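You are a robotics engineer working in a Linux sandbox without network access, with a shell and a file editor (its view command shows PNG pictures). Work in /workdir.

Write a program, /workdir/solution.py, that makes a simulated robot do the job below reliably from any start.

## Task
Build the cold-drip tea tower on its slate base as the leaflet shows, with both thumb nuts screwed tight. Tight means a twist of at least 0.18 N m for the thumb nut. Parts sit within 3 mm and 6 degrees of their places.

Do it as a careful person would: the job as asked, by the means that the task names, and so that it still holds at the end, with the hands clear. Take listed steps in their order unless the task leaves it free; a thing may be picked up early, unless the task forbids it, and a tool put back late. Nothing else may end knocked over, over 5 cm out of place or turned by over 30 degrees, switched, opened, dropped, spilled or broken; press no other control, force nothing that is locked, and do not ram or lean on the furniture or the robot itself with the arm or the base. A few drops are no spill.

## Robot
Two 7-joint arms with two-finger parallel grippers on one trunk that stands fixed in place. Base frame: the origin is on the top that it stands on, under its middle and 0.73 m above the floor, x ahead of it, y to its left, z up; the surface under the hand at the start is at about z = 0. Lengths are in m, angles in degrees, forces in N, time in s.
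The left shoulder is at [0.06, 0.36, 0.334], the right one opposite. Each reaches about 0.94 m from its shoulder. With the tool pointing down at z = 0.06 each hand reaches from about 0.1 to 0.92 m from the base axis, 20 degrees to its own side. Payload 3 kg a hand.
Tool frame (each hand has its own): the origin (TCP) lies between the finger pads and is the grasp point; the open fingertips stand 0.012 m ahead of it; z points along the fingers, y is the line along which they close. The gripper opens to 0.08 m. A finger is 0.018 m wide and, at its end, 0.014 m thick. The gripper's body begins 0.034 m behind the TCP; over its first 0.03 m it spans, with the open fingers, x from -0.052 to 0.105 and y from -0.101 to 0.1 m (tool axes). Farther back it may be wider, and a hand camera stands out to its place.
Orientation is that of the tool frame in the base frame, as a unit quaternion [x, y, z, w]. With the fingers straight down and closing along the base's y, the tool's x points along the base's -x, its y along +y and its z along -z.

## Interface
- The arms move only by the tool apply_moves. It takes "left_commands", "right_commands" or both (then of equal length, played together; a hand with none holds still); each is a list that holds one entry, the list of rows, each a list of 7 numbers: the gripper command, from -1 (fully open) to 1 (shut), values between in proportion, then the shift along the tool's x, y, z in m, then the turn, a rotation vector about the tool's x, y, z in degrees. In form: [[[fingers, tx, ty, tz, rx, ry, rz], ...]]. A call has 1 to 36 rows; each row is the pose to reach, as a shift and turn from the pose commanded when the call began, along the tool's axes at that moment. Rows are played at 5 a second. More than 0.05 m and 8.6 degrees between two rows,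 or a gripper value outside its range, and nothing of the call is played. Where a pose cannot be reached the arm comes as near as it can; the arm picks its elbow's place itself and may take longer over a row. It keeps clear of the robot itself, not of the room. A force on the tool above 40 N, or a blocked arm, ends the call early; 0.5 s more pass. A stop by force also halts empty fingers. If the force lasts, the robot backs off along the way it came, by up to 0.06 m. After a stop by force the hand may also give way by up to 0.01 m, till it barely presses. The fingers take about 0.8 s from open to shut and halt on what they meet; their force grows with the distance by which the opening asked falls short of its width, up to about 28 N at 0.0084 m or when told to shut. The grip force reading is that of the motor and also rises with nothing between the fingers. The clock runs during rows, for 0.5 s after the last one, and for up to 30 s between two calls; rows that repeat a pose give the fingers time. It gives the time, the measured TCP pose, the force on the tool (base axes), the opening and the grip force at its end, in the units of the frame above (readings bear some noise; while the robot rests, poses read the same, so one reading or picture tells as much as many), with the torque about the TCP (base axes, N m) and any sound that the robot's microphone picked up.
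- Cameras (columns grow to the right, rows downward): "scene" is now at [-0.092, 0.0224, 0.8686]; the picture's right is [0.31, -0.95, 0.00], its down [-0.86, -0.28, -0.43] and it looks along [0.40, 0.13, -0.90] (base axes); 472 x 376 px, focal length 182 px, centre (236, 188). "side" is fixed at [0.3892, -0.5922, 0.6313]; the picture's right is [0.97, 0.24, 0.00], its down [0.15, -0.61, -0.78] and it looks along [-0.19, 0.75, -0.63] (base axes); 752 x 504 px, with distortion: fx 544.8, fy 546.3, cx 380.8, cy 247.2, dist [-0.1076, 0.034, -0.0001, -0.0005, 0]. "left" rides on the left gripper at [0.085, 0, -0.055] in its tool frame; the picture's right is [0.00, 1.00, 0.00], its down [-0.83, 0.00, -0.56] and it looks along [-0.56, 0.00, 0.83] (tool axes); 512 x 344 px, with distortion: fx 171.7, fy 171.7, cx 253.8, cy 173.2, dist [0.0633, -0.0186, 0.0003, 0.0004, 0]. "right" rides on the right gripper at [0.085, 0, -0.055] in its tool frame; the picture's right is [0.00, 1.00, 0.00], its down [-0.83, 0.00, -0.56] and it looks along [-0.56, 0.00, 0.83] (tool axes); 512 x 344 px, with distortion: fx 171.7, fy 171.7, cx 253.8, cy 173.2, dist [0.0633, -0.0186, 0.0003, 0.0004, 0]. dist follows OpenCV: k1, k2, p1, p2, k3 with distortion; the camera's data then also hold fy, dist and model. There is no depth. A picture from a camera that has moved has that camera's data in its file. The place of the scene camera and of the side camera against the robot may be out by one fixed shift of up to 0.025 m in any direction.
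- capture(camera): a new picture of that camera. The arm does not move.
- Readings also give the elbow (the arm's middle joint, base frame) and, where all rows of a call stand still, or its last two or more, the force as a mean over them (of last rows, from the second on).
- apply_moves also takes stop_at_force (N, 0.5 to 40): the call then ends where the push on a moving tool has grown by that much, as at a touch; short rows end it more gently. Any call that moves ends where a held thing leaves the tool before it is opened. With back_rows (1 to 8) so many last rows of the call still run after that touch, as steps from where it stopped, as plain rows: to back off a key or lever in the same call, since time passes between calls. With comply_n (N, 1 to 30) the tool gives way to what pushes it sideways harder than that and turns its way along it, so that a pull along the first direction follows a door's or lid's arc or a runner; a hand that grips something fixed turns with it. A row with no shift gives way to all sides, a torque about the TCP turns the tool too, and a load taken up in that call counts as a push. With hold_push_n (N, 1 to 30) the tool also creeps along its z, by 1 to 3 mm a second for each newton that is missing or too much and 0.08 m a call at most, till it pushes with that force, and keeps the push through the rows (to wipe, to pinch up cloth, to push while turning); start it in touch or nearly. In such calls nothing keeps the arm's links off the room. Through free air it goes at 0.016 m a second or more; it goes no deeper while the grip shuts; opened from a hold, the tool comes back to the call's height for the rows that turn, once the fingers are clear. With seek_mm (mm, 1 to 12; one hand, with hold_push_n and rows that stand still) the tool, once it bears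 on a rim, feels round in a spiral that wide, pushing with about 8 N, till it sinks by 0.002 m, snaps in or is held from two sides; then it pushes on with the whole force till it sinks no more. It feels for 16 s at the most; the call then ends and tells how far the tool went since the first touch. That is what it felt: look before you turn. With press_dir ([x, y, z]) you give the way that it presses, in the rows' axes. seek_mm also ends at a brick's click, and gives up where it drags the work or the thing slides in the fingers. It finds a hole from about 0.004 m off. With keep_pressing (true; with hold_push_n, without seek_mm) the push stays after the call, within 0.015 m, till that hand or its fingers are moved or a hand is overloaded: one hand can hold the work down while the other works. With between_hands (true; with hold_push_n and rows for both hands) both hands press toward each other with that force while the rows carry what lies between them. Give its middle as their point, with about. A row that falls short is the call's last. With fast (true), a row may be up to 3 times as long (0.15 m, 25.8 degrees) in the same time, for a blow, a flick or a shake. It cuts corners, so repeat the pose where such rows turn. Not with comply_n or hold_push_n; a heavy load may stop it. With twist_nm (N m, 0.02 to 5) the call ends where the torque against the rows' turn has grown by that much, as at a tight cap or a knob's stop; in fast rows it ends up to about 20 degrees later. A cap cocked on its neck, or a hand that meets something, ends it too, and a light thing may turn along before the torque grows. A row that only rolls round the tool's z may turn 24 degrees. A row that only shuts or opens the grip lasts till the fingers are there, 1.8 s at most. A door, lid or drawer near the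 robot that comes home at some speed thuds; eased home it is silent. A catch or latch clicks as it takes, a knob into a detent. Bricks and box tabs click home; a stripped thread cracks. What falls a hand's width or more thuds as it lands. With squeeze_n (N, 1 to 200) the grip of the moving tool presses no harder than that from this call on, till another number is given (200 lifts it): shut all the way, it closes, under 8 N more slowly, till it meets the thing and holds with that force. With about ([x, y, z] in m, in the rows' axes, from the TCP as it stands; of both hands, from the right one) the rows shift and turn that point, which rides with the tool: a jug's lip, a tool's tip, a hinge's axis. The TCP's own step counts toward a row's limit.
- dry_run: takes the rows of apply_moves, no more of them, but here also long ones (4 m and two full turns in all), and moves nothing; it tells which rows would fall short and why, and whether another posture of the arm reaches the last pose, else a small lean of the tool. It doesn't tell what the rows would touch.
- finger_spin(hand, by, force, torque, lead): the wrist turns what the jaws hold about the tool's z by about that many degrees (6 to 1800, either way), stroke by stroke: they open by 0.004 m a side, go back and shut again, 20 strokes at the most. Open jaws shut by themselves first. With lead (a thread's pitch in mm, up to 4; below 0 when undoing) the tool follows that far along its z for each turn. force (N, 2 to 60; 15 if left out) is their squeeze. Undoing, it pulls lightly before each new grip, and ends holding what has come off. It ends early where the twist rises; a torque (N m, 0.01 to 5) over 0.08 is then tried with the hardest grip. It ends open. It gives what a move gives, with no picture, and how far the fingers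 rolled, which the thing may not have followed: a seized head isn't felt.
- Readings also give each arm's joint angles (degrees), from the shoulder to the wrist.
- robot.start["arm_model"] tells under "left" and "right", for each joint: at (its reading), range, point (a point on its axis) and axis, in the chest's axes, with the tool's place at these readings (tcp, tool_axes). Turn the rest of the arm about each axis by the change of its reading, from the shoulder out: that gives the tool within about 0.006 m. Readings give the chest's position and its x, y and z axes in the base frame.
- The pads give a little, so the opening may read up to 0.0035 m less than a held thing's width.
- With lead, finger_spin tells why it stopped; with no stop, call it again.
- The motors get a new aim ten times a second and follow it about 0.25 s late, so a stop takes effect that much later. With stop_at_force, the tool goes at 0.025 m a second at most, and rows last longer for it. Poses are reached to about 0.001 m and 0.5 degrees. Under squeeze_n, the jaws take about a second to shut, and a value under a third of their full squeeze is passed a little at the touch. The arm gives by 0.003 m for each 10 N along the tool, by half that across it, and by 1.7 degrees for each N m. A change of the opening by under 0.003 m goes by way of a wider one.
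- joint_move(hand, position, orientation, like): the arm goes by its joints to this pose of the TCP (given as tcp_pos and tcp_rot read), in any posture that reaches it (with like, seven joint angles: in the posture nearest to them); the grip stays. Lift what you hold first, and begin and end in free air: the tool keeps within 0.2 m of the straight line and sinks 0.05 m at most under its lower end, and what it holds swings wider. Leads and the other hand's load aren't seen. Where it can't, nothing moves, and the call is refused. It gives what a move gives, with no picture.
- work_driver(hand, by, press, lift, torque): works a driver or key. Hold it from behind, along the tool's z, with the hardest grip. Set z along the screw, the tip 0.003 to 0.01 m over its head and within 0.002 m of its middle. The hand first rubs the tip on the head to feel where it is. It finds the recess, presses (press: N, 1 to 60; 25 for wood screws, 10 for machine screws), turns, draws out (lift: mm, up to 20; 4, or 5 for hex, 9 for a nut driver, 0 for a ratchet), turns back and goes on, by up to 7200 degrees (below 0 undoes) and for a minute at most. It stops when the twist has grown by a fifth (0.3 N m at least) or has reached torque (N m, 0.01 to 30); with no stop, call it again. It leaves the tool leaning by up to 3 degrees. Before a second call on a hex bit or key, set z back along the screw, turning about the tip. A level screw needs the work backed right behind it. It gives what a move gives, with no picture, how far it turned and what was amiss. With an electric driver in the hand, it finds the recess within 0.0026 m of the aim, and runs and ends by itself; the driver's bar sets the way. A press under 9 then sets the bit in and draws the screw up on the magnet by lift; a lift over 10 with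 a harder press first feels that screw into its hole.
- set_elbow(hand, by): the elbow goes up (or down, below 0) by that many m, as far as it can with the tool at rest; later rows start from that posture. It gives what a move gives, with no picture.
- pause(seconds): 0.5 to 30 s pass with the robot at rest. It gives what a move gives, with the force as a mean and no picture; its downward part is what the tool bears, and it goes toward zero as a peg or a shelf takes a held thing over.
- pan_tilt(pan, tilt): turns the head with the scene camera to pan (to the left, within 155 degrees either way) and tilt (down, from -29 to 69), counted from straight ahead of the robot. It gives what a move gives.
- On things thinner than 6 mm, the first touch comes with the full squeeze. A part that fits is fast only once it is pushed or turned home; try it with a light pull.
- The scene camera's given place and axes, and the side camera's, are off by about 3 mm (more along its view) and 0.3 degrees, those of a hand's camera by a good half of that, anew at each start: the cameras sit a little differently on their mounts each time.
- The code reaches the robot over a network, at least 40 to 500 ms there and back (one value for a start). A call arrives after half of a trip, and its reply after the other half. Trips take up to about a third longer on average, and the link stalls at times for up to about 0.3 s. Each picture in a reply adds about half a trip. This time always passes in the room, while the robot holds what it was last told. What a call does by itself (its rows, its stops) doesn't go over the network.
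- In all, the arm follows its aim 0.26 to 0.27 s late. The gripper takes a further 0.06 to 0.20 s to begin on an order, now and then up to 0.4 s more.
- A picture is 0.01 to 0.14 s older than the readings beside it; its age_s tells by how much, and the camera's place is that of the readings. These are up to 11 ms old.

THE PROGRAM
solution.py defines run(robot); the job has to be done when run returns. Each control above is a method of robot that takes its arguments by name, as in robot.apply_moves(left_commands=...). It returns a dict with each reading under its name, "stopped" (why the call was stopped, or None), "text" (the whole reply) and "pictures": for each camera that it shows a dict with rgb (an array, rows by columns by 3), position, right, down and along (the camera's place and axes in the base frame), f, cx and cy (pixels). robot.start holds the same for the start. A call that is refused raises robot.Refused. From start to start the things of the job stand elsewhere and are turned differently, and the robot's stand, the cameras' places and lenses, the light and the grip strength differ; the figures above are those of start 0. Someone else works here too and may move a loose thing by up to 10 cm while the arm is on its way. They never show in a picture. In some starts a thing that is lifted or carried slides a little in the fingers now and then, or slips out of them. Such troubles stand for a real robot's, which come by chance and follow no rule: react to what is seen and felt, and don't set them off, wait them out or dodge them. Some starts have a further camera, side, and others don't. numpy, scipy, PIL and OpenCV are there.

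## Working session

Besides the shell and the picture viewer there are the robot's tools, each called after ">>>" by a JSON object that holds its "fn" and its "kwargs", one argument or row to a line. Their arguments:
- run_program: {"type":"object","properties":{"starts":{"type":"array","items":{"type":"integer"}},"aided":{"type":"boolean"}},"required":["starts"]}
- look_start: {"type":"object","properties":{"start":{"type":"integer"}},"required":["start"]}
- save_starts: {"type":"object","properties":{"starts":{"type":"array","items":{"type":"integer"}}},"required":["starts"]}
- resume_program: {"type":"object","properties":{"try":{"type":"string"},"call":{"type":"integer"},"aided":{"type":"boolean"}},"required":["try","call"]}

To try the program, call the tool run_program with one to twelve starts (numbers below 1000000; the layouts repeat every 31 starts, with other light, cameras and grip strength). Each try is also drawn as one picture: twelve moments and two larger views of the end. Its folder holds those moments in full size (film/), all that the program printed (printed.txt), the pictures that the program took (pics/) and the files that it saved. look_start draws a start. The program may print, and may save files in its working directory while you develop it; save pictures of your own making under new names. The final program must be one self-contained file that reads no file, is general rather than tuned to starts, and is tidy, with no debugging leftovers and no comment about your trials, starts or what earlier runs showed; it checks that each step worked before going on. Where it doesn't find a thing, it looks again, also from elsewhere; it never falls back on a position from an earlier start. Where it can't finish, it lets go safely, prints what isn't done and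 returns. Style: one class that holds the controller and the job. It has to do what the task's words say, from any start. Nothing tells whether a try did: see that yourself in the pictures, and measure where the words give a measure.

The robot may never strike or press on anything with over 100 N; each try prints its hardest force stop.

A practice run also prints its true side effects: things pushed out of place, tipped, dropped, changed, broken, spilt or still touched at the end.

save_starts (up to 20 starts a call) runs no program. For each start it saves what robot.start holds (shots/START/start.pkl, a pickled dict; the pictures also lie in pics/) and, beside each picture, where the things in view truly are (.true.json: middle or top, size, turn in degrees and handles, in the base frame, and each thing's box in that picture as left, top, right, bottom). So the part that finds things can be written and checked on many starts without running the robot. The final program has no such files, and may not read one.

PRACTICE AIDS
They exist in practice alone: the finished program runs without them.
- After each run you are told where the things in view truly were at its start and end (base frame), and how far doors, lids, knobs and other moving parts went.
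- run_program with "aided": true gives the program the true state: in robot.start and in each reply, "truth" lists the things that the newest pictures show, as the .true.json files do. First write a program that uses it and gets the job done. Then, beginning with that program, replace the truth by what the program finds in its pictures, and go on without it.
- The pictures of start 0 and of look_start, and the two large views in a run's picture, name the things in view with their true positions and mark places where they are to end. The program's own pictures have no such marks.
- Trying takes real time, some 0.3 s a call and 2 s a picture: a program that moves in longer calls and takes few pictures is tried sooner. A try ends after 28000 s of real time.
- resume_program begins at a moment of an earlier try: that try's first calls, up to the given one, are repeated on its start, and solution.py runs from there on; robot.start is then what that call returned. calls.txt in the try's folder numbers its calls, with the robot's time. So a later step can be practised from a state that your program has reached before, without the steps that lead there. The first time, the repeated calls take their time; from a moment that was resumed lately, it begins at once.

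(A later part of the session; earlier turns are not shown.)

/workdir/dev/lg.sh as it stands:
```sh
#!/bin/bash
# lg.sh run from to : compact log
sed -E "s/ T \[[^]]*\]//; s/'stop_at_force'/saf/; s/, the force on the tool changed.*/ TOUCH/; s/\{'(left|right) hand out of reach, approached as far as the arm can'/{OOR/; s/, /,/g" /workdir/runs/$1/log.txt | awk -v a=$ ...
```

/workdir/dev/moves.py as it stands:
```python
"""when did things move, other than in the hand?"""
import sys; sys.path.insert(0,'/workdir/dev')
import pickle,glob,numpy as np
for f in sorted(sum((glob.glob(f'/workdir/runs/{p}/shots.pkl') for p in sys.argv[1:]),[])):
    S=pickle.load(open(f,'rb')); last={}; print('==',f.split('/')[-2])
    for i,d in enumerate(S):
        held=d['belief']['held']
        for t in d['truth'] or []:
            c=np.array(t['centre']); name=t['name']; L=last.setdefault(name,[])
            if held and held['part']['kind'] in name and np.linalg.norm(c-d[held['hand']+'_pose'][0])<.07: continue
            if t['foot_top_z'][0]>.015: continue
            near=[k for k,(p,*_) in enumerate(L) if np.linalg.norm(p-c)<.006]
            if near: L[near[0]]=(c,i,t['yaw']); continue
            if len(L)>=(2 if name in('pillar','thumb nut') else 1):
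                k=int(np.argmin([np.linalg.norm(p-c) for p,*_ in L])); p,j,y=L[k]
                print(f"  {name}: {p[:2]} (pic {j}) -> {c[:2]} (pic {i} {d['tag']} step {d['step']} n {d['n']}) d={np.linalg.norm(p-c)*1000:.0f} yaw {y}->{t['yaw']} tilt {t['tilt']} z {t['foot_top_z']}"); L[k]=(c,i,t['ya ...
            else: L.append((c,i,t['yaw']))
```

>>> {"fn": "run_program", "kwargs": {
  "starts": [0,1,2,3,4,5,6,7,8,9,10,11],
  "aided": true
}}

```text
start 0: the program ran to its end; ended at 1795 s after 672 calls; force stops 0; side effects: none; picture: runs/021_start0/film.png
truly, at the start (base frame, m): slate base middle [0.312, 0.151, 0.07], turned 3.0 degrees; carafe middle [0.395, 0.427, 0.04], turned 48.0 degrees; pillar middle [0.485, 0.234, 0.045], turned -172.0 degrees; pillar middle [0.32, -0.097, 0.045], turned 85.0 degrees; yoke middle [0.407, 0.312, 0.007], turned -3.0 degrees; leaf chamber middle [0.209, 0.353, 0.034], turned 102.0 degrees; filter middle [0.097, 0.07, 0.039], turned 20.0 degrees; drip valve middle [0.319, -0.002, 0.02], turned 145.0 degrees; water globe middle [0.475, 0.122, 0.037], turned -102.0 degrees; globe lid middle [0.432, -0.155, 0.014], turned 94.0 degrees; thumb nut middle [0.155, 0.198, 0.011], turned 64.0 degrees; thumb nut middle [0.18, -0.154, 0.011], turned -154.0 degrees; leaflet middle [0.645, 0.164, 0.133], turned -92.0 degrees
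truly, at the end (base frame, m): slate base middle [0.311, 0.15, 0.07], turned 3.0 degrees; carafe middle [0.312, 0.15, 0.06], turned -9.0 degrees; pillar middle [0.381, 0.153, 0.065], turned -168.0 degrees; pillar middle [0.241, 0.146, 0.065], turned 40.0 degrees; yoke middle [0.312, 0.149, 0.117], turned 3.0 degrees; leaf chamber middle [0.209, 0.353, 0.034], turned 102.0 degrees; filter middle [0.097, 0.07, 0.039], turned 20.0 degrees; drip valve middle [0.319, -0.002, 0.02], turned 145.0 degrees; water globe middle [0.475, 0.122, 0.037], turned -102.0 degrees; globe lid middle [0.432, -0.155, 0.014], turned 94.0 degrees; thumb nut middle [0.241, 0.146, 0.134], turned 131.0 degrees; thumb nut middle [0.381, 0.153, 0.134], turned -133.0 degrees
setback: the yoke slipped out of the fingers
setback: the thumb nut slipped out of the fingers
setback: the leaf chamber is not where it was
setback: the leaf chamber was not found
setback: the leaf chamber was not found
setback: the leaf chamber was not found
built 6 cpu 128

start 1: the program ran to its end; ended at 1454 s after 623 calls; force stops 0; side effects: none; picture: runs/021_start1/film.png
truly, at the start (base frame, m): slate base middle [0.296, 0.108, 0.07], turned 90.0 degrees; carafe middle [0.121, 0.073, 0.04], turned 7.0 degrees; pillar middle [0.328, -0.049, 0.045], turned 52.0 degrees; pillar middle [0.239, -0.243, 0.045], turned 56.0 degrees; yoke middle [0.229, 0.446, 0.007], turned -100.0 degrees; leaf chamber middle [0.413, 0.025, 0.034], turned -135.0 degrees; filter middle [0.095, 0.207, 0.039], turned 161.0 degrees; drip valve middle [0.235, -0.16, 0.02], turned -64.0 degrees; water globe middle [0.35, -0.156, 0.037], turned -148.0 degrees; globe lid middle [0.498, -0.177, 0.014], turned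 94.0 degrees; thumb nut middle [0.194, 0.12, 0.011], turned 116.0 degrees; thumb nut middle [0.122, -0.18, 0.011], turned 64.0 degrees; leaflet middle [0.587, 0.11, 0.133], turned -91.0 degrees
truly, at the end (base frame, m): slate base middle [0.296, 0.108, 0.07], turned 87.0 degrees; carafe middle [0.296, 0.109, 0.06], turned -136.0 degrees; pillar middle [0.292, 0.039, 0.065], turned 29.0 degrees; pillar middle [0.301, 0.178, 0.065], turned 14.0 degrees; yoke middle [0.297, 0.109, 0.117], turned -93.0 degrees; leaf chamber middle [0.296, 0.109, 0.138], turned 169.0 degrees; filter middle [0.297, 0.108, 0.148], turned 90.0 degrees; drip valve middle [0.296, 0.11, 0.184], turned 63.0 degrees; water globe middle [0.296, 0.11, 0.231], turned -131.0 degrees; globe lid middle [0.296, 0.109, 0.274], turned 121.0 degrees; thumb nut middle [0.292, 0.038, 0.134], turned -165.0 degrees; thumb nut middle [0.3, 0.178, 0.134], turned -8.0 degrees
setback: the yoke slipped out of the fingers
setback: the left hand could not rise: stopped in row 1 (right hand): the held thing left the tool; the commanded pose is now the measured one
setback: the leaf chamber slipped out of the fingers
setback: the right hand did not get through: not there
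built 11 cpu 65

start 2: the program ran to its end; ended at 1409 s after 841 calls; force stops 0; side effects: dt nut1 is still touched; picture: runs/021_start2/film.png
truly, at the start (base frame, m): slate base middle [0.415, 0.029, 0.07], turned -95.0 degrees; carafe middle [0.197, 0.429, 0.04], turned 31.0 degrees; pillar middle [0.289, 0.376, 0.045], turned -99.0 degrees; pillar middle [0.256, 0.164, 0.045], turned -118.0 degrees; yoke middle [0.467, 0.272, 0.007], turned -87.0 degrees; leaf chamber middle [0.369, 0.349, 0.034], turned 106.0 degrees; filter middle [0.239, -0.186, 0.039], turned -93.0 degrees; drip valve middle [0.581, -0.24, 0.02], turned 98.0 degrees; water globe middle [0.269, -0.038, 0.037], turned -64.0 degrees; globe lid middle [0.254, -0.293, 0.014], turned 156.0 degrees; thumb nut middle [0.11, 0.199, 0.011], turned 121.0 degrees; thumb nut middle [0.284, 0.105, 0.011], turned 59.0 degrees; leaflet middle [0.627, 0.123, 0.133], turned -90.0 degrees
truly, at the end (base frame, m): slate base middle [0.415, 0.029, 0.07], turned -95.0 degrees; carafe middle [0.416, 0.028, 0.06], turned -158.0 degrees; pillar middle [0.422, 0.099, 0.065], turned 12.0 degrees; pillar middle [0.408, -0.041, 0.065], turned -107.0 degrees; yoke middle [0.416, 0.029, 0.117], turned -95.0 degrees; leaf chamber middle [0.369, 0.349, 0.034], turned 106.0 degrees; filter middle [0.239, -0.186, 0.039], turned -93.0 degrees; drip valve middle [0.581, -0.24, 0.02], turned 98.0 degrees; water globe middle [0.269, -0.038, 0.037], turned -64.0 degrees; globe lid middle [0.254, -0.293, 0.014], turned 156.0 degrees; thumb nut middle [0.11, 0.199, 0.011], turned 121.0 degrees; thumb nut middle [-0.05, -0.784, 0.353], turned 76.0 degrees
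setback: the thumb nut slipped out of the fingers
setback: the thumb nut did not go in
setback: the thumb nut did not go in
setback: the thumb nut did not go in
setback: the thumb nut slipped out of the fingers
setback: the thumb nut did not go in
built 4 cpu 67

start 3: the program ran to its end; ended at 1912 s after 897 calls; force stops 0; side effects: none; picture: runs/021_start3/film.png
truly, at the start (base frame, m): slate base middle [0.227, 0.101, 0.07], turned 93.0 degrees; carafe middle [0.25, 0.487, 0.04], turned -10.0 degrees; pillar middle [0.424, 0.182, 0.045], turned 52.0 degrees; pillar middle [0.127, 0.016, 0.045], turned 76.0 degrees; yoke middle [0.424, 0.434, 0.007], turned 75.0 degrees; leaf chamber middle [0.357, 0.083, 0.034], turned -153.0 degrees; filter middle [0.285, -0.049, 0.039], turned -57.0 degrees; drip valve middle [0.416, -0.329, 0.02], turned -19.0 degrees; water globe middle [0.43, -0.119, 0.037], turned -140.0 degrees; globe lid middle [0.45, 0.087, 0.014], turned -70.0 degrees; thumb nut middle [0.36, 0.241, 0.011], turned -100.0 degrees; thumb nut middle [0.269, -0.176, 0.011], turned -134.0 degrees; leaflet middle [0.607, 0.062, 0.133], turned -89.0 degrees
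truly, at the end (base frame, m): slate base middle [0.207, 0.095, 0.07], turned 107.0 degrees; carafe middle [0.206, 0.094, 0.06], turned -169.0 degrees; pillar middle [0.188, 0.162, 0.065], turned 93.0 degrees; pillar middle [0.227, 0.028, 0.065], turned -28.0 degrees; yoke middle [0.207, 0.095, 0.117], turned -74.0 degrees; leaf chamber middle [0.357, 0.083, 0.034], turned -153.0 degrees; filter middle [0.285, -0.049, 0.039], turned -57.0 degrees; drip valve middle [0.416, -0.329, 0.02], turned -19.0 degrees; water globe middle [0.43, -0.119, 0.037], turned -140.0 degrees; globe lid middle [0.45, 0.087, 0.014], turned -70.0 degrees; thumb nut middle [0.227, 0.028, 0.134], turned -105.0 degrees; thumb nut middle [0.187, 0.162, 0.134], turned -156.0 degrees
setback: the yoke did not go in
setback: the yoke did not go in
setback: the yoke slipped out of the fingers
setback: the thumb nut slipped out of the fingers
setback: the thumb nut is not on its rod
setback: the thumb nut was not found
built 5 cpu 108

start 4: the program ran to its end; ended at 1221 s after 456 calls; force stops 0; side effects: none; picture: runs/021_start4/film.png
truly, at the start (base frame, m): slate base middle [0.235, -0.042, 0.07], turned -162.0 degrees; carafe middle [0.284, 0.195, 0.04], turned 60.0 degrees; pillar middle [0.152, 0.203, 0.045], turned -84.0 degrees; pillar middle [0.213, -0.172, 0.045], turned 152.0 degrees; yoke middle [0.475, 0.208, 0.007], turned -87.0 degrees; leaf chamber middle [0.319, 0.352, 0.034], turned 97.0 degrees; filter middle [0.43, -0.17, 0.039], turned 101.0 degrees; drip valve middle [0.37, -0.26, 0.02], turned 7.0 degrees; water globe middle [0.414, -0.061, 0.037], turned 96.0 degrees; globe lid middle [0.278, -0.278, 0.014], turned 162.0 degrees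; thumb nut middle [0.429, 0.059, 0.011], turned -24.0 degrees; thumb nut middle [0.547, -0.278, 0.011], turned 107.0 degrees; leaflet middle [0.639, -0.02, 0.133], turned -90.0 degrees
truly, at the end (base frame, m): slate base middle [0.234, -0.041, 0.07], turned -164.0 degrees; carafe middle [0.234, -0.042, 0.06], turned 66.0 degrees; pillar middle [0.3, -0.021, 0.065], turned -148.0 degrees; pillar middle [0.167, -0.06, 0.065], turned 50.0 degrees; yoke middle [0.234, -0.041, 0.117], turned -163.0 degrees; leaf chamber middle [0.233, -0.04, 0.138], turned 78.0 degrees; filter middle [0.234, -0.04, 0.148], turned 97.0 degrees; drip valve middle [0.234, -0.04, 0.184], turned -36.0 degrees; water globe middle [0.233, -0.04, 0.231], turned 92.0 degrees; globe lid middle [0.234, -0.041, 0.274], turned -171.0 degrees; thumb nut middle [0.167, -0.06, 0.134], turned -55.0 degrees; thumb nut middle [0.301, -0.021, 0.134], turned 58.0 degrees
built 11 cpu 38

start 5: the program ran to its end; ended at 1288 s after 544 calls; force stops 0; side effects: none; picture: runs/021_start5/film.png
truly, at the start (base frame, m): slate base middle [0.325, 0.18, 0.07], turned -90.0 degrees; carafe middle [0.178, 0.58, 0.04], turned -117.0 degrees; pillar middle [0.269, 0.421, 0.045], turned 95.0 degrees; pillar middle [0.321, 0.01, 0.045], turned 76.0 degrees; yoke middle [0.479, 0.167, 0.007], turned -88.0 degrees; leaf chamber middle [0.455, 0.339, 0.034], turned 23.0 degrees; filter middle [0.313, -0.113, 0.039], turned -13.0 degrees; drip valve middle [0.138, 0.0, 0.02], turned -66.0 degrees; water globe middle [0.21, 0.099, 0.037], turned 86.0 degrees; globe lid middle [0.394, -0.09, 0.014], turned 36.0 degrees; thumb nut middle [0.329, 0.433, 0.011], turned -140.0 degrees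; thumb nut middle [0.472, -0.026, 0.011], turned -72.0 degrees; leaflet middle [0.641, 0.144, 0.133], turned -90.0 degrees
truly, at the end (base frame, m): slate base middle [0.325, 0.182, 0.07], turned -92.0 degrees; carafe middle [0.326, 0.181, 0.06], turned 121.0 degrees; pillar middle [0.328, 0.252, 0.065], turned 73.0 degrees; pillar middle [0.323, 0.112, 0.065], turned 114.0 degrees; yoke middle [0.326, 0.182, 0.117], turned -92.0 degrees; leaf chamber middle [0.325, 0.182, 0.138], turned -37.0 degrees; filter middle [0.325, 0.183, 0.148], turned 35.0 degrees; drip valve middle [0.325, 0.182, 0.184], turned -177.0 degrees; water globe middle [0.325, 0.183, 0.231], turned 104.0 degrees; globe lid middle [0.326, 0.183, 0.274], turned 60.0 degrees; thumb nut middle [0.328, 0.252, 0.134], turned -172.0 degrees; thumb nut middle [0.323, 0.112, 0.134], turned -33.0 degrees
built 11 cpu 42

start 6: the program ran to its end; ended at 1616 s after 725 calls; force stops 0; side effects: none; picture: runs/021_start6/film.png
truly, at the start (base frame, m): slate base middle [0.344, -0.033, 0.07], turned -84.0 degrees; carafe middle [0.204, 0.111, 0.04], turned -142.0 degrees; pillar middle [0.443, 0.109, 0.045], turned -139.0 degrees; pillar middle [0.14, -0.172, 0.045], turned 99.0 degrees; yoke middle [0.364, 0.269, 0.007], turned -56.0 degrees; leaf chamber middle [0.217, 0.289, 0.034], turned -110.0 degrees; filter middle [0.343, -0.204, 0.039], turned 91.0 degrees; drip valve middle [0.473, -0.074, 0.02], turned 42.0 degrees; water globe middle [0.409, -0.327, 0.037], turned 83.0 degrees; globe lid middle [0.054, -0.197, 0.014], turned -32.0 degrees; thumb nut middle [0.21, -0.069, 0.011], turned -180.0 degrees; thumb nut middle [0.11, -0.012, 0.011], turned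 -53.0 degrees; leaflet middle [0.64, -0.01, 0.133], turned -87.0 degrees
truly, at the end (base frame, m): slate base middle [0.34, -0.031, 0.07], turned -85.0 degrees; carafe middle [0.34, -0.03, 0.06], turned -157.0 degrees; pillar middle [0.335, 0.038, 0.065], turned -107.0 degrees; pillar middle [0.346, -0.1, 0.065], turned 95.0 degrees; yoke middle [0.341, -0.031, 0.117], turned -85.0 degrees; leaf chamber middle [0.341, -0.031, 0.138], turned -145.0 degrees; filter middle [0.341, -0.031, 0.148], turned 85.0 degrees; drip valve middle [0.34, -0.031, 0.184], turned -53.0 degrees; water globe middle [0.34, -0.031, 0.231], turned 88.0 degrees; globe lid middle [0.054, -0.197, 0.014], turned -32.0 degrees; thumb nut middle [0.346, -0.1, 0.134], turned 97.0 degrees; thumb nut middle [0.334, 0.039, 0.134], turned -14.0 degrees
setback: the right hand did not get through: not there
setback: the right hand did not get through: not there
setback: the left hand did not get through: not there
setback: the left hand did not get through: not there
setback: the left hand did not get through: not there
setback: the left hand did not get through: no way
EXC RuntimeError('the left hand did not get through: no way')
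built 10 cpu 94

start 7: the program ran to its end; ended at 4 s after 2 calls; force stops 0; side effects: none; picture: runs/021_start7/film.png
truly, at the start (base frame, m): slate base middle [0.325, -0.02, 0.07], turned -90.0 degrees; carafe middle [0.17, -0.063, 0.04], turned 81.0 degrees; pillar middle [0.111, 0.167, 0.045], turned -163.0 degrees; pillar middle [0.324, -0.372, 0.045], turned 36.0 degrees; yoke middle [0.402, 0.163, 0.007], turned -16.0 degrees; leaf chamber middle [0.189, 0.381, 0.034], turned -71.0 degrees; filter middle [0.217, -0.154, 0.039], turned -65.0 degrees; drip valve middle [0.466, -0.212, 0.02], turned -27.0 degrees; water globe middle [0.448, 0.014, 0.037], turned -71.0 degrees; globe lid middle [0.105, -0.235, 0.014], turned -83.0 degrees; thumb nut middle [0.239, 0.136, 0.011], turned 71.0 degrees; thumb nut middle [0.24, -0.217, 0.011], turned 177.0 degrees; leaflet middle [0.631, -0.064, 0.133], turned -87.0 degrees
truly, at the end (base frame, m): slate base middle [0.325, -0.02, 0.07], turned -90.0 degrees; carafe middle [0.17, -0.063, 0.04], turned 81.0 degrees; pillar middle [0.111, 0.167, 0.045], turned -163.0 degrees; pillar middle [0.324, -0.372, 0.045], turned 36.0 degrees; yoke middle [0.402, 0.163, 0.007], turned -16.0 degrees; leaf chamber middle [0.189, 0.381, 0.034], turned -71.0 degrees; filter middle [0.217, -0.154, 0.039], turned -65.0 degrees; drip valve middle [0.466, -0.212, 0.02], turned -27.0 degrees; water globe middle [0.448, 0.014, 0.037], turned -71.0 degrees; globe lid middle [0.105, -0.235, 0.014], turned -83.0 degrees; thumb nut middle [0.239, 0.136, 0.011], turned 71.0 degrees; thumb nut middle [0.24, -0.217, 0.011], turned 177.0 degrees; leaflet middle [0.631, -0.064, 0.133], turned -87.0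 degrees
EXC RuntimeError('the right hand did not get through: no way')
built 0 cpu 2

start 8: the program ran to its end; ended at 1195 s after 486 calls; force stops 0; side effects: none; picture: runs/021_start8/film.png
truly, at the start (base frame, m): slate base middle [0.293, 0.034, 0.07], turned -178.0 degrees; carafe middle [0.327, 0.173, 0.04], turned 154.0 degrees; pillar middle [0.47, 0.094, 0.045], turned -178.0 degrees; pillar middle [0.125, 0.018, 0.045], turned 172.0 degrees; yoke middle [0.453, 0.308, 0.007], turned -96.0 degrees; leaf chamber middle [0.124, 0.151, 0.034], turned -109.0 degrees; filter middle [0.213, 0.237, 0.039], turned 165.0 degrees; drip valve middle [0.311, -0.154, 0.02], turned -176.0 degrees; water globe middle [0.486, -0.2, 0.037], turned -96.0 degrees; globe lid middle [0.304, -0.312, 0.014], turned 11.0 degrees; thumb nut middle [0.216, 0.317, 0.011], turned -77.0 degrees; thumb nut middle [0.447, 0.048, 0.011], turned 73.0 degrees; leaflet middle [0.645, 0.081, 0.133], turned -89.0 degrees
truly, at the end (base frame, m): slate base middle [0.292, 0.036, 0.07], turned 179.0 degrees; carafe middle [0.293, 0.035, 0.06], turned 83.0 degrees; pillar middle [0.362, 0.034, 0.065], turned -164.0 degrees; pillar middle [0.223, 0.037, 0.065], turned 42.0 degrees; yoke middle [0.293, 0.036, 0.117], turned 179.0 degrees; leaf chamber middle [0.293, 0.035, 0.138], turned -128.0 degrees; filter middle [0.294, 0.034, 0.148], turned 145.0 degrees; drip valve middle [0.293, 0.034, 0.184], turned -167.0 degrees; water globe middle [0.293, 0.035, 0.231], turned -57.0 degrees; globe lid middle [0.293, 0.034, 0.274], turned 71.0 degrees; thumb nut middle [0.362, 0.035, 0.134], turned -163.0 degrees; thumb nut middle [0.222, 0.037, 0.134],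 turned 14.0 degrees
built 11 cpu 45

start 9: the program ran to its end; ended at 1144 s after 484 calls; force stops 0; side effects: none; picture: runs/021_start9/film.png
truly, at the start (base frame, m): slate base middle [0.254, 0.014, 0.07], turned -110.0 degrees; carafe middle [0.264, 0.285, 0.04], turned 86.0 degrees; pillar middle [0.384, 0.121, 0.045], turned 123.0 degrees; pillar middle [0.156, -0.22, 0.045], turned -177.0 degrees; yoke middle [0.478, 0.166, 0.007], turned -90.0 degrees; leaf chamber middle [0.141, 0.191, 0.034], turned -75.0 degrees; filter middle [0.458, -0.11, 0.039], turned -139.0 degrees; drip valve middle [0.361, -0.204, 0.02], turned -38.0 degrees; water globe middle [0.456, 0.015, 0.037], turned -24.0 degrees; globe lid middle [0.314, -0.35, 0.014], turned 60.0 degrees; thumb nut middle [0.238, 0.164, 0.011], turned -21.0 degrees; thumb nut middle [0.24, -0.139, 0.011], turned -175.0 degrees; leaflet middle [0.636, -0.022, 0.133], turned -92.0 degrees
truly, at the end (base frame, m): slate base middle [0.251, 0.015, 0.07], turned -113.0 degrees; carafe middle [0.253, 0.015, 0.06], turned 42.0 degrees; pillar middle [0.278, 0.08, 0.065], turned 144.0 degrees; pillar middle [0.225, -0.049, 0.065], turned 52.0 degrees; yoke middle [0.252, 0.015, 0.117], turned -112.0 degrees; leaf chamber middle [0.252, 0.015, 0.138], turned -98.0 degrees; filter middle [0.252, 0.016, 0.148], turned -102.0 degrees; drip valve middle [0.252, 0.015, 0.184], turned -41.0 degrees; water globe middle [0.252, 0.015, 0.231], turned -46.0 degrees; globe lid middle [0.252, 0.014, 0.274], turned 38.0 degrees; thumb nut middle [0.278, 0.08, 0.134], turned -29.0 degrees; thumb nut middle [0.225, -0.05, 0.134], turned -20.0 degrees
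built 11 cpu 39

start 10: the program ran to its end; ended at 1574 s after 638 calls; force stops 0; side effects: none; picture: runs/021_start10/film.png
truly, at the start (base frame, m): slate base middle [0.215, 0.076, 0.07], turned 108.0 degrees; carafe middle [0.21, 0.345, 0.04], turned 107.0 degrees; pillar middle [0.272, -0.074, 0.045], turned -137.0 degrees; pillar middle [0.225, -0.137, 0.045], turned -34.0 degrees; yoke middle [0.427, 0.197, 0.007], turned -90.0 degrees; leaf chamber middle [-0.012, 0.197, 0.034], turned -91.0 degrees; filter middle [0.206, -0.244, 0.039], turned -90.0 degrees; drip valve middle [0.416, 0.048, 0.02], turned 18.0 degrees; water globe middle [0.356, -0.228, 0.037], turned -61.0 degrees; globe lid middle [0.089, -0.171, 0.014], turned 56.0 degrees; thumb nut middle [0.313, 0.255, 0.011], turned 108.0 degrees; thumb nut middle [0.442, -0.092, 0.011], turned -22.0 degrees; leaflet middle [0.594, -0.062, 0.133], turned -88.0 degrees
truly, at the end (base frame, m): slate base middle [0.214, 0.075, 0.07], turned 106.0 degrees; carafe middle [0.213, 0.076, 0.06], turned 153.0 degrees; pillar middle [0.233, 0.009, 0.065], turned -101.0 degrees; pillar middle [0.195, 0.143, 0.065], turned -132.0 degrees; yoke middle [0.215, 0.075, 0.117], turned -74.0 degrees; leaf chamber middle [-0.012, 0.197, 0.034], turned -91.0 degrees; filter middle [0.206, -0.244, 0.039], turned -90.0 degrees; drip valve middle [0.416, 0.048, 0.02], turned 18.0 degrees; water globe middle [0.356, -0.228, 0.037], turned -61.0 degrees; globe lid middle [0.089, -0.171, 0.014], turned 56.0 degrees; thumb nut middle [0.195, 0.143, 0.134], turned 96.0 degrees; thumb nut middle [0.233, 0.008, 0.134], turned 35.0 degrees
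setback: the right hand did not get through: no way
setback: the right hand did not get through: no way
setback: the left hand did not get through: no way
setback: the leaf chamber is not where it was
setback: the leaf chamber is out of reach
setback: the leaf chamber was not found
built 6 cpu 98

start 11: the program ran to its end; ended at 1298 s after 501 calls; force stops 0; side effects: none; picture: runs/021_start11/film.png
truly, at the start (base frame, m): slate base middle [0.325, -0.07, 0.07], turned -90.0 degrees; carafe middle [0.197, -0.171, 0.04], turned 108.0 degrees; pillar middle [0.316, 0.272, 0.045], turned 153.0 degrees; pillar middle [0.447, -0.197, 0.045], turned -86.0 degrees; yoke middle [0.473, 0.236, 0.007], turned -93.0 degrees; leaf chamber middle [0.112, 0.127, 0.034], turned -43.0 degrees; filter middle [0.298, -0.31, 0.039], turned -72.0 degrees; drip valve middle [0.073, -0.18, 0.02], turned -21.0 degrees; water globe middle [0.484, -0.061, 0.037], turned 88.0 degrees; globe lid middle [0.4, -0.404, 0.014], turned -143.0 degrees; thumb nut middle [0.442, 0.042, 0.011], turned 64.0 degrees; thumb nut middle [0.351, -0.221, 0.011], turned 53.0 degrees; leaflet middle [0.643, -0.094, 0.133], turned -90.0 degrees
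truly, at the end (base frame, m): slate base middle [0.322, -0.068, 0.07], turned -92.0 degrees; carafe middle [0.322, -0.069, 0.06], turned 107.0 degrees; pillar middle [0.324, 0.002, 0.065], turned 166.0 degrees; pillar middle [0.32, -0.137, 0.065], turned -118.0 degrees; yoke middle [0.322, -0.068, 0.117], turned -92.0 degrees; leaf chamber middle [0.321, -0.067, 0.138], turned -16.0 degrees; filter middle [0.32, -0.068, 0.148], turned -23.0 degrees; drip valve middle [0.069, -0.182, 0.02], turned -21.0 degrees; water globe middle [0.484, -0.061, 0.037], turned 88.0 degrees; globe lid middle [0.4, -0.404, 0.014], turned -143.0 degrees; thumb nut middle [0.324, 0.002, 0.134], turned 105.0 degrees; thumb nut middle [0.32, -0.138, 0.134], turned 84.0 degrees
setback: the left hand did not get through: no way
setback: the left hand did not get through: no way
setback: the left hand did not get through: no way
setback: the left hand did not get through: no way
setback: the left hand did not get through: no way
setback: the left hand did not get through: no way
EXC RuntimeError('the left hand did not get through: no way')
built 8 cpu 98
```

```bash
cd /workdir; for s in 0 1 2 3 6 10 11; do echo "=== $s"; grep -E "SETBACK|TRUTH|STOCK missing|PLAN" runs/021_start$s/log.txt | sed -E 's/ leaflet .*//' | cut -c1-170; done
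```

```text
=== 0
  23   61.9 STOCK missing []
  43  132.4 PLAN left lean -15 yaws 210.0 150.0 relay None at [396.5, 427.0]
  70  177.4 PLAN right lean 0 yaws 50.0 0.0 relay None at [322.1, -97.0]
 108  258.7 PLAN right lean 0 yaws 0.0 0.0 relay None at [486.4, 234.8]
 135  300.2 PLAN right lean 0 yaws 20.0 20.0 relay None at [408.0, 312.8]
 145  317.9 SETBACK the yoke slipped out of the fingers
 171  394.0 STOCK missing []
 171  394.0 TRUTH []
 171  394.0 PLAN right lean 0 yaws 20.0 20.0 relay None at [405.9, 310.1]
 205  451.6 PLAN right lean 0 yaws 350.0 70.0 relay None at [157.5, 198.3]
 270  691.1 PLAN left lean 0 yaws 280.0 320.0 relay None at [181.5, -153.2]
 286  735.5 SETBACK the thumb nut slipped out of the fingers
 308  788.7 STOCK missing []
 308  788.7 TRUTH [('yoke', [0.313, 0.152, 0.155], 4)]
 308  788.7 PLAN left lean 0 yaws 280.0 320.0 relay None at [185.1, -153.9]
 467 1150.1 PLAN left lean 55 yaws 0.0 220.0 relay [ 0.58 -0.16  0.  ] at [210.5, 354.9]
 469 1155.7 SETBACK the leaf chamber is not where it was
 489 1204.8 STOCK missing ['leaf chamber']
 512 1271.7 STOCK missing ['leaf chamber']
 534 1343.6 STOCK missing ['leaf chamber']
 534 1343.6 TRUTH [('yoke', [0.313, 0.152, 0.155], 4)]
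 534 1343.6 SETBACK the leaf chamber was not found
 557 1414.1 STOCK missing ['leaf chamber']
 580 1480.5 STOCK missing ['leaf chamber']
 602 1553.7 STOCK missing ['leaf chamber']
 602 1553.7 TRUTH [('yoke', [0.313, 0.152, 0.155], 4)]
 602 1553.7 SETBACK the leaf chamber was not found
 625 1629.5 STOCK missing ['leaf chamber']
 648 1697.5 STOCK missing ['leaf chamber']
 670 1771.8 STOCK missing ['leaf chamber']
 670 1771.8 TRUTH [('yoke', [0.313, 0.152, 0.155], 4)]
 670 1771.8 SETBACK the leaf chamber was not found
=== 1
  22   57.4 STOCK missing []
  41  121.3 PLAN right lean -15 yaws 200.0 330.0 relay None at [119.9, 72.5]
  74  184.0 PLAN right lean 0 yaws 110.0 0.0 relay None at [328.1, -50.1]
 100  221.7 PLAN left lean 15 yaws 350.0 220.0 relay None at [239.6, -245.2]
 149  305.7 PLAN left lean 45 yaws -20.0 -20.0 relay [ 0.44 -0.3  90.  ] at [228.7, 443.8]
 175  360.3 PLAN right lean 0 yaws 0.0 0.0 relay None at [440.0, -300.0]
 189  396.7 SETBACK the yoke slipped out of the fingers
 190  397.5 SETBACK the left hand could not rise: stopped in row 1 (right hand): the held thing left the tool; the commanded pose is now the measured one
 214  459.4 STOCK missing []
 214  459.4 TRUTH []
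 214  459.4 PLAN right lean 0 yaws 0.0 0.0 relay None at [517.6, -303.0]
 245  509.6 PLAN right lean -15 yaws 10.0 20.0 relay None at [194.6, 120.1]
 308  732.5 PLAN left lean 15 yaws 10.0 230.0 relay None at [121.7, -180.4]
 388 1018.2 PLAN right lean 0 yaws 130.0 340.0 relay None at [413.3, 25.5]
 400 1035.7 SETBACK the leaf chamber slipped out of the fingers
 425 1101.9 STOCK missing []
 425 1101.9 TRUTH []
 425 1101.9 PLAN right lean 0 yaws 130.0 340.0 relay None at [412.3, 25.2]
 456 1142.6 PLAN right lean 15 yaws 330.0 340.0 relay None at [91.6, 207.2]
 462 1153.8 SETBACK the right hand did not get through: not there
 488 1225.4 STOCK missing []
 488 1225.4 TRUTH []
 488 1225.4 PLAN right lean -15 yaws 140.0 340.0 relay None at [91.4, 207.3]
 520 1270.3 PLAN left lean 0 yaws 0.0 40.0 relay None at [234.9, -159.3]
 559 1342.6 PLAN left lean 0 yaws 300.0 230.0 relay None at [350.0, -155.7]
 586 1382.2 PLAN right lean 0 yaws 40.0 340.0 relay None at [497.5, -176.1]
=== 2
  22   60.8 STOCK missing []
  41  132.4 PLAN left lean 55 yaws 60.0 230.0 relay [ 0.42 -0.2   0.  ] at [196.7, 426.2]
  67  186.8 PLAN left lean 0 yaws 300.0 220.0 relay None at [420.0, -200.0]
  93  225.2 PLAN right lean 0 yaws 70.0 0.0 relay None at [256.5, 161.9]
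 126  292.9 PLAN right lean 25 yaws 330.0 0.0 relay None at [288.7, 372.9]
 154  341.2 PLAN right lean 0 yaws 40.0 40.0 relay None at [465.2, 270.1]
 182  381.6 PLAN right lean 0 yaws 30.0 320.0 relay None at [283.5, 104.3]
 192  398.6 SETBACK the thumb nut slipped out of the fingers
 217  467.1 STOCK missing []
 217  467.1 TRUTH [('thumb nut', [0.315, 0.192, 0.014], 90)]
 217  467.1 PLAN right lean 0 yaws 90.0 320.0 relay None at [315.0, 192.7]
 341  611.8 SETBACK the thumb nut did not go in
 374  699.9 STOCK missing []
 374  699.9 TRUTH [('thumb nut', [0.298, 0.186, 0.014], 90)]
 374  699.9 PLAN right lean 0 yaws 90.0 320.0 relay None at [297.6, 186.3]
 491  838.7 SETBACK the thumb nut did not go in
 522  925.1 STOCK missing []
 522  925.1 TRUTH [('thumb nut', [0.295, 0.184, 0.014], 90)]
 522  925.1 PLAN right lean 0 yaws 90.0 320.0 relay None at [295.1, 184.5]
 642 1067.5 SETBACK the thumb nut did not go in
 674 1154.7 STOCK missing []
 674 1154.7 TRUTH [('thumb nut', [0.287, 0.183, 0.014], 90)]
 674 1154.7 PLAN right lean 0 yaws 90.0 320.0 relay None at [287.3, 183.1]
 688 1178.7 SETBACK the thumb nut slipped out of the fingers
 713 1249.0 STOCK missing []
 713 1249.0 TRUTH [('thumb nut', [0.283, 0.233, 0.014], 90)]
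 713 1249.0 PLAN right lean 0 yaws 70.0 320.0 relay None at [282.6, 233.5]
 837 1392.1 SETBACK the thumb nut did not go in
=== 3
  24   60.5 STOCK missing []
  44  126.2 PLAN left lean 35 yaws 30.0 200.0 relay [ 0.56 -0.26  0.  ] at [250.9, 486.2]
  67  178.2 PLAN right lean 0 yaws 40.0 320.0 relay None at [560.0, -260.0]
  96  239.4 PLAN left lean 0 yaws 30.0 180.0 relay None at [127.0, 16.2]
 131  307.1 PLAN right lean 0 yaws 60.0 0.0 relay None at [425.1, 182.8]
 159  368.1 PLAN left lean 15 yaws 180.0 180.0 relay None at [426.0, 433.9]
 337  565.2 SETBACK the yoke did not go in
 366  632.7 STOCK missing []
 366  632.7 TRUTH [('yoke', [0.426, 0.435, 0.11], 13)]
 366  632.7 PLAN left lean 15 yaws 180.0 180.0 relay None at [426.1, 435.1]
 533  830.1 SETBACK the yoke did not go in
 562  897.5 STOCK missing []
 562  897.5 TRUTH [('yoke', [0.427, 0.438, 0.111], 7)]
 562  897.5 PLAN left lean 15 yaws 180.0 180.0 relay None at [426.9, 435.5]
 580  942.4 SETBACK the yoke slipped out of the fingers
 600  990.6 STOCK missing []
 600  990.6 TRUTH [('yoke', [0.427, 0.438, 0.111], 7)]
 600  990.6 PLAN left lean 15 yaws 0.0 180.0 relay None at [457.7, 432.0]
 632 1055.1 PLAN left lean 0 yaws 310.0 200.0 relay None at [269.8, -176.5]
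 643 1070.2 SETBACK the thumb nut slipped out of the fingers
 664 1122.0 STOCK missing []
 664 1122.0 TRUTH [('yoke', [0.427, 0.438, 0.111], 7)]
 664 1122.0 PLAN left lean 0 yaws 310.0 200.0 relay None at [267.4, -174.3]
 672 1155.7 PLAN right lean 0 yaws 60.0 330.0 relay None at [359.6, 241.7]
 750 1421.6 PLAN right lean 25 yaws 50.0 300.0 relay None at [294.0, -224.0]
 826 1690.8 SETBACK the thumb nut is not on its rod
 850 1756.7 STOCK missing ['thumb nut']
 873 1820.3 STOCK missing ['thumb nut']
 895 1890.0 STOCK missing ['thumb nut']
 895 1890.0 TRUTH [('yoke', [0.427, 0.438, 0.111], 7)]
 895 1890.0 SETBACK the thumb nut was not found
=== 6
  23   58.8 STOCK missing []
  42  124.0 PLAN right lean 0 yaws 70.0 320.0 relay None at [204.9, 110.8]
  71  178.2 PLAN left lean 0 yaws 280.0 180.0 relay None at [140.0, -172.3]
 103  239.6 PLAN right lean 0 yaws 70.0 0.0 relay None at [443.2, 109.4]
 262  455.1 PLAN right lean 0 yaws 0.0 0.0 relay None at [363.6, 268.3]
 314  514.9 PLAN left lean 0 yaws 10.0 210.0 relay None at [211.1, -66.7]
 383  754.7 PLAN left lean -25 yaws 170.0 130.0 relay None at [111.3, -9.8]
 456  991.2 PLAN right lean -15 yaws 100.0 30.0 relay None at [217.6, 288.1]
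 467 1025.3 SETBACK the right hand did not get through: not there
 492 1095.2 STOCK missing []
 492 1095.2 TRUTH [('pillar', [0.336, 0.038, 0.19], 4)]
 492 1095.2 PLAN right lean 25 yaws 260.0 330.0 relay None at [216.2, 288.9]
 500 1114.3 SETBACK the right hand did not get through: not there
 525 1184.9 STOCK missing []
 525 1184.9 TRUTH [('pillar', [0.336, 0.038, 0.19], 4)]
 525 1184.9 PLAN right lean -25 yaws 160.0 30.0 relay None at [216.4, 289.0]
 557 1234.7 PLAN left lean 0 yaws 310.0 210.0 relay None at [340.9, -203.1]
 590 1294.5 PLAN left lean 0 yaws 40.0 210.0 relay None at [472.9, -71.1]
 612 1325.8 PLAN left lean 0 yaws 300.0 210.0 relay None at [408.6, -326.0]
 635 1356.8 PLAN left lean 15 yaws 40.0 210.0 relay None at [55.5, -196.5]
 641 1367.1 SETBACK the left hand did not get through: not there
 656 1409.8 STOCK missing []
 656 1409.8 TRUTH [('pillar', [0.336, 0.038, 0.19], 4)]
 656 1409.8 PLAN left lean -15 yaws 220.0 210.0 relay None at [55.4, -196.4]
 666 1441.5 SETBACK the left hand did not get through: not there
 684 1497.6 STOCK missing []
 684 1497.6 TRUTH [('pillar', [0.336, 0.038, 0.19], 4)]
 684 1497.6 PLAN left lean 35 yaws 30.0 210.0 relay None at [54.5, -197.5]
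 694 1531.8 SETBACK the left hand did not get through: not there
 717 1588.1 STOCK missing []
 717 1588.1 TRUTH [('pillar', [0.336, 0.038, 0.19], 4)]
 717 1588.1 PLAN left lean 0 yaws 230.0 210.0 relay None at [55.5, -196.3]
 723 1616.4 SETBACK the left hand did not get through: no way
=== 10
  23   60.6 STOCK missing []
  41  126.2 PLAN left lean 55 yaws 350.0 40.0 relay [0.34 0.12 0.  ] at [208.6, 343.9]
  60  160.8 PLAN right lean 0 yaws 70.0 320.0 relay None at [340.0, 120.0]
  86  212.9 PLAN left lean 0 yaws 250.0 180.0 relay None at [272.7, -75.7]
 122  279.7 PLAN right lean 25 yaws 50.0 200.0 relay None at [225.5, -138.6]
 175  373.0 PLAN right lean 0 yaws 20.0 20.0 relay None at [426.5, 194.5]
 222  439.0 PLAN right lean 0 yaws 350.0 320.0 relay None at [440.9, -94.1]
 382  770.4 PLAN right lean 0 yaws 70.0 330.0 relay None at [313.1, 250.6]
 453 1010.0 PLAN right lean 45 yaws 330.0 0.0 relay [0.34 0.24 0.  ] at [-13.0, 192.9]
 455 1017.6 SETBACK the right hand did not get through: no way
 480 1088.7 STOCK missing []
 480 1088.7 TRUTH [('yoke', [0.215, 0.076, 0.154], 5)]
 480 1088.7 PLAN right lean -35 yaws 160.0 40.0 relay None at [-9.8, 194.5]
 480 1088.7 SETBACK the right hand did not get through: no way
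 505 1163.3 STOCK missing []
 505 1163.3 TRUTH [('yoke', [0.215, 0.076, 0.154], 5)]
 505 1163.3 PLAN left lean 55 yaws 200.0 310.0 relay [0.34 0.24 0.  ] at [-11.8, 194.1]
 508 1179.8 SETBACK the left hand did not get through: no way
 530 1239.4 STOCK missing []
 530 1239.4 TRUTH [('yoke', [0.215, 0.076, 0.154], 5)]
 530 1239.4 PLAN left lean 55 yaws 310.0 310.0 relay [0.34 0.24 0.  ] at [-10.0, 194.2]
 538 1273.5 SETBACK the leaf chamber is not where it was
 561 1335.0 STOCK missing []
 561 1335.0 TRUTH [('yoke', [0.215, 0.076, 0.154], 5)]
 561 1335.0 PLAN right lean 25 yaws 330.0 330.0 relay None at [35.2, 198.4]
 565 1345.8 SETBACK the leaf chamber is out of reach
 591 1419.3 STOCK missing ['leaf chamber']
 614 1485.2 STOCK missing ['leaf chamber']
 636 1554.6 STOCK missing ['leaf chamber']
 636 1554.6 TRUTH [('yoke', [0.215, 0.076, 0.154], 5)]
 636 1554.6 SETBACK the leaf chamber was not found
=== 11
  23   61.9 STOCK missing []
  42  130.6 PLAN left lean 0 yaws 310.0 220.0 relay None at [195.5, -170.3]
  64  163.4 PLAN left lean 0 yaws 300.0 180.0 relay None at [445.9, -195.8]
  91  203.1 PLAN right lean 0 yaws 70.0 0.0 relay None at [315.2, 271.2]
 125  278.1 PLAN left lean 0 yaws 180.0 180.0 relay None at [471.7, 235.3]
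 181  369.4 PLAN left lean 0 yaws 250.0 210.0 relay None at [352.5, -222.2]
 258  614.6 PLAN left lean 0 yaws 250.0 220.0 relay None at [438.9, 40.9]
 325  850.9 PLAN right lean 15 yaws 30.0 330.0 relay None at [111.0, 125.8]
 356  914.9 PLAN left lean 0 yaws 250.0 210.0 relay None at [297.2, -309.9]
 384  980.3 PLAN left lean 0 yaws 270.0 210.0 relay None at [70.9, -180.5]
 396  998.6 SETBACK the left hand did not get through: no way
 427 1077.0 STOCK missing []
 427 1077.0 TRUTH []
 427 1077.0 PLAN left lean 0 yaws 270.0 230.0 relay None at [69.5, -180.6]
 440 1120.1 SETBACK the left hand did not get through: no way
 470 1198.4 STOCK missing []
 470 1198.4 TRUTH []
 470 1198.4 PLAN left lean 0 yaws 270.0 190.0 relay None at [67.7, -181.2]
 486 1245.5 SETBACK the left hand did not get through: no way
 497 1271.6 SETBACK the left hand did not get through: no way
 499 1285.1 SETBACK the left hand did not get through: no way
 501 1297.6 SETBACK the left hand did not get through: no way
```

```bash
cd /workdir; W=200 dev/lg.sh 021_start7 | head; python3 dev/moves.py '021*'
```

```text
   1    1.4     l 3r  p [484.3,-25.8,360.4] [-0.0,0.0] F [-0.1,-0.1,0.1] w 0.0802 0.1 q [39,3,4,110,0,66,42]  
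   2    3.9     r 8r  p [694.8,-359.7,359.7] [-0.0,0.0] F [-1.4,0.2,-0.3] w 0.0799 0.0 q [-1,14,1,96,0,70,0]  
   2    3.9 EXC Traceback (most recent call last):
  File "solution.py",line 1309,in run
    try: s.main()
         ~~~~~~^^
  File "solution.py",line 1304,in main
    def main(s): s.build()
                 ~~~~~~~^^
  File "solution.py",line 1217,in build
== 021_start0
== 021_start1
  yoke: [0.228 0.442] (pic 34) -> [ 0.442 -0.3  ] (pic 36 pick step 3 n 182) d=772 yaw -95.0->-90.0 tilt 0 z [0.0, 0.014]
  yoke: [ 0.442 -0.299] (pic 38) -> [ 0.518 -0.302] (pic 39 view_from step 3 n 197) d=76 yaw -91.0->-96.0 tilt 0 z [0.0, 0.014]
== 021_start10
  carafe: [0.209 0.345] (pic 14) -> [0.34  0.121] (pic 16 pick step 0 n 68) d=259 yaw 107.0->157.0 tilt 0 z [0.0, 0.08]
== 021_start11
== 021_start2
  carafe: [0.197 0.43 ] (pic 14) -> [ 0.42  -0.199] (pic 16 pick step 0 n 69) d=667 yaw 31.0->-163.0 tilt 0 z [0.0, 0.08]
  thumb nut: [0.284 0.105] (pic 42) -> [0.315 0.192] (pic 43 view_from step 4 n 201) d=92 yaw 59.0->32.0 tilt 90 z [-0.002, 0.03]
  thumb nut: [0.315 0.192] (pic 51) -> [0.298 0.186] (pic 69 view_from step 4 n 358) d=18 yaw 32.0->32.0 tilt 90 z [-0.005, 0.032]
  thumb nut: [0.296 0.184] (pic 103) -> [0.287 0.183] (pic 121 view_from step 4 n 658) d=9 yaw 33.0->33.0 tilt 90 z [-0.003, 0.03]
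  thumb nut: [0.287 0.183] (pic 129) -> [0.283 0.233] (pic 130 view_from step 4 n 697) d=50 yaw 33.0->-142.0 tilt 90 z [-0.006, 0.033]
== 021_start3
  carafe: [0.249 0.487] (pic 14) -> [ 0.561 -0.259] (pic 16 pick step 0 n 75) d=809 yaw -10.0->164.0 tilt 0 z [0.0, 0.08]
  yoke: [0.428 0.436] (pic 88) -> [0.457 0.431] (pic 89 view_from step 3 n 584) d=29 yaw 70.0->68.0 tilt 0 z [0.0, 0.014]
  thumb nut: [ 0.268 -0.174] (pic 109) -> [ 0.294 -0.225] (pic 110 pick step 4 n 671) d=57 yaw -126.0->-126.0 tilt 0 z [0.0, 0.021]
  slate base: [0.227 0.098] (pic 126) -> [0.207 0.095] (pic 127 view_from step 5 n 833) d=20 yaw 92.0->107.0 tilt 0 z [0.0, 0.139]
== 021_start4
  leaf chamber: [0.319 0.352] (pic 56) -> [0.414 0.375] (pic 57 pick step 6 n 326) d=98 yaw 97.0->92.0 tilt 0 z [0.0, 0.068]
== 021_start5
== 021_start6
== 021_start7
== 021_start8
  carafe: [0.327 0.173] (pic 11) -> [0.26  0.147] (pic 12 pick step 0 n 48) d=72 yaw 154.0->153.0 tilt 0 z [0.0, 0.08]
== 021_start9
  carafe: [0.264 0.285] (pic 11) -> [0.333 0.267] (pic 12 pick step 0 n 49) d=71 yaw 86.0->84.0 tilt 0 z [0.0, 0.08]
```

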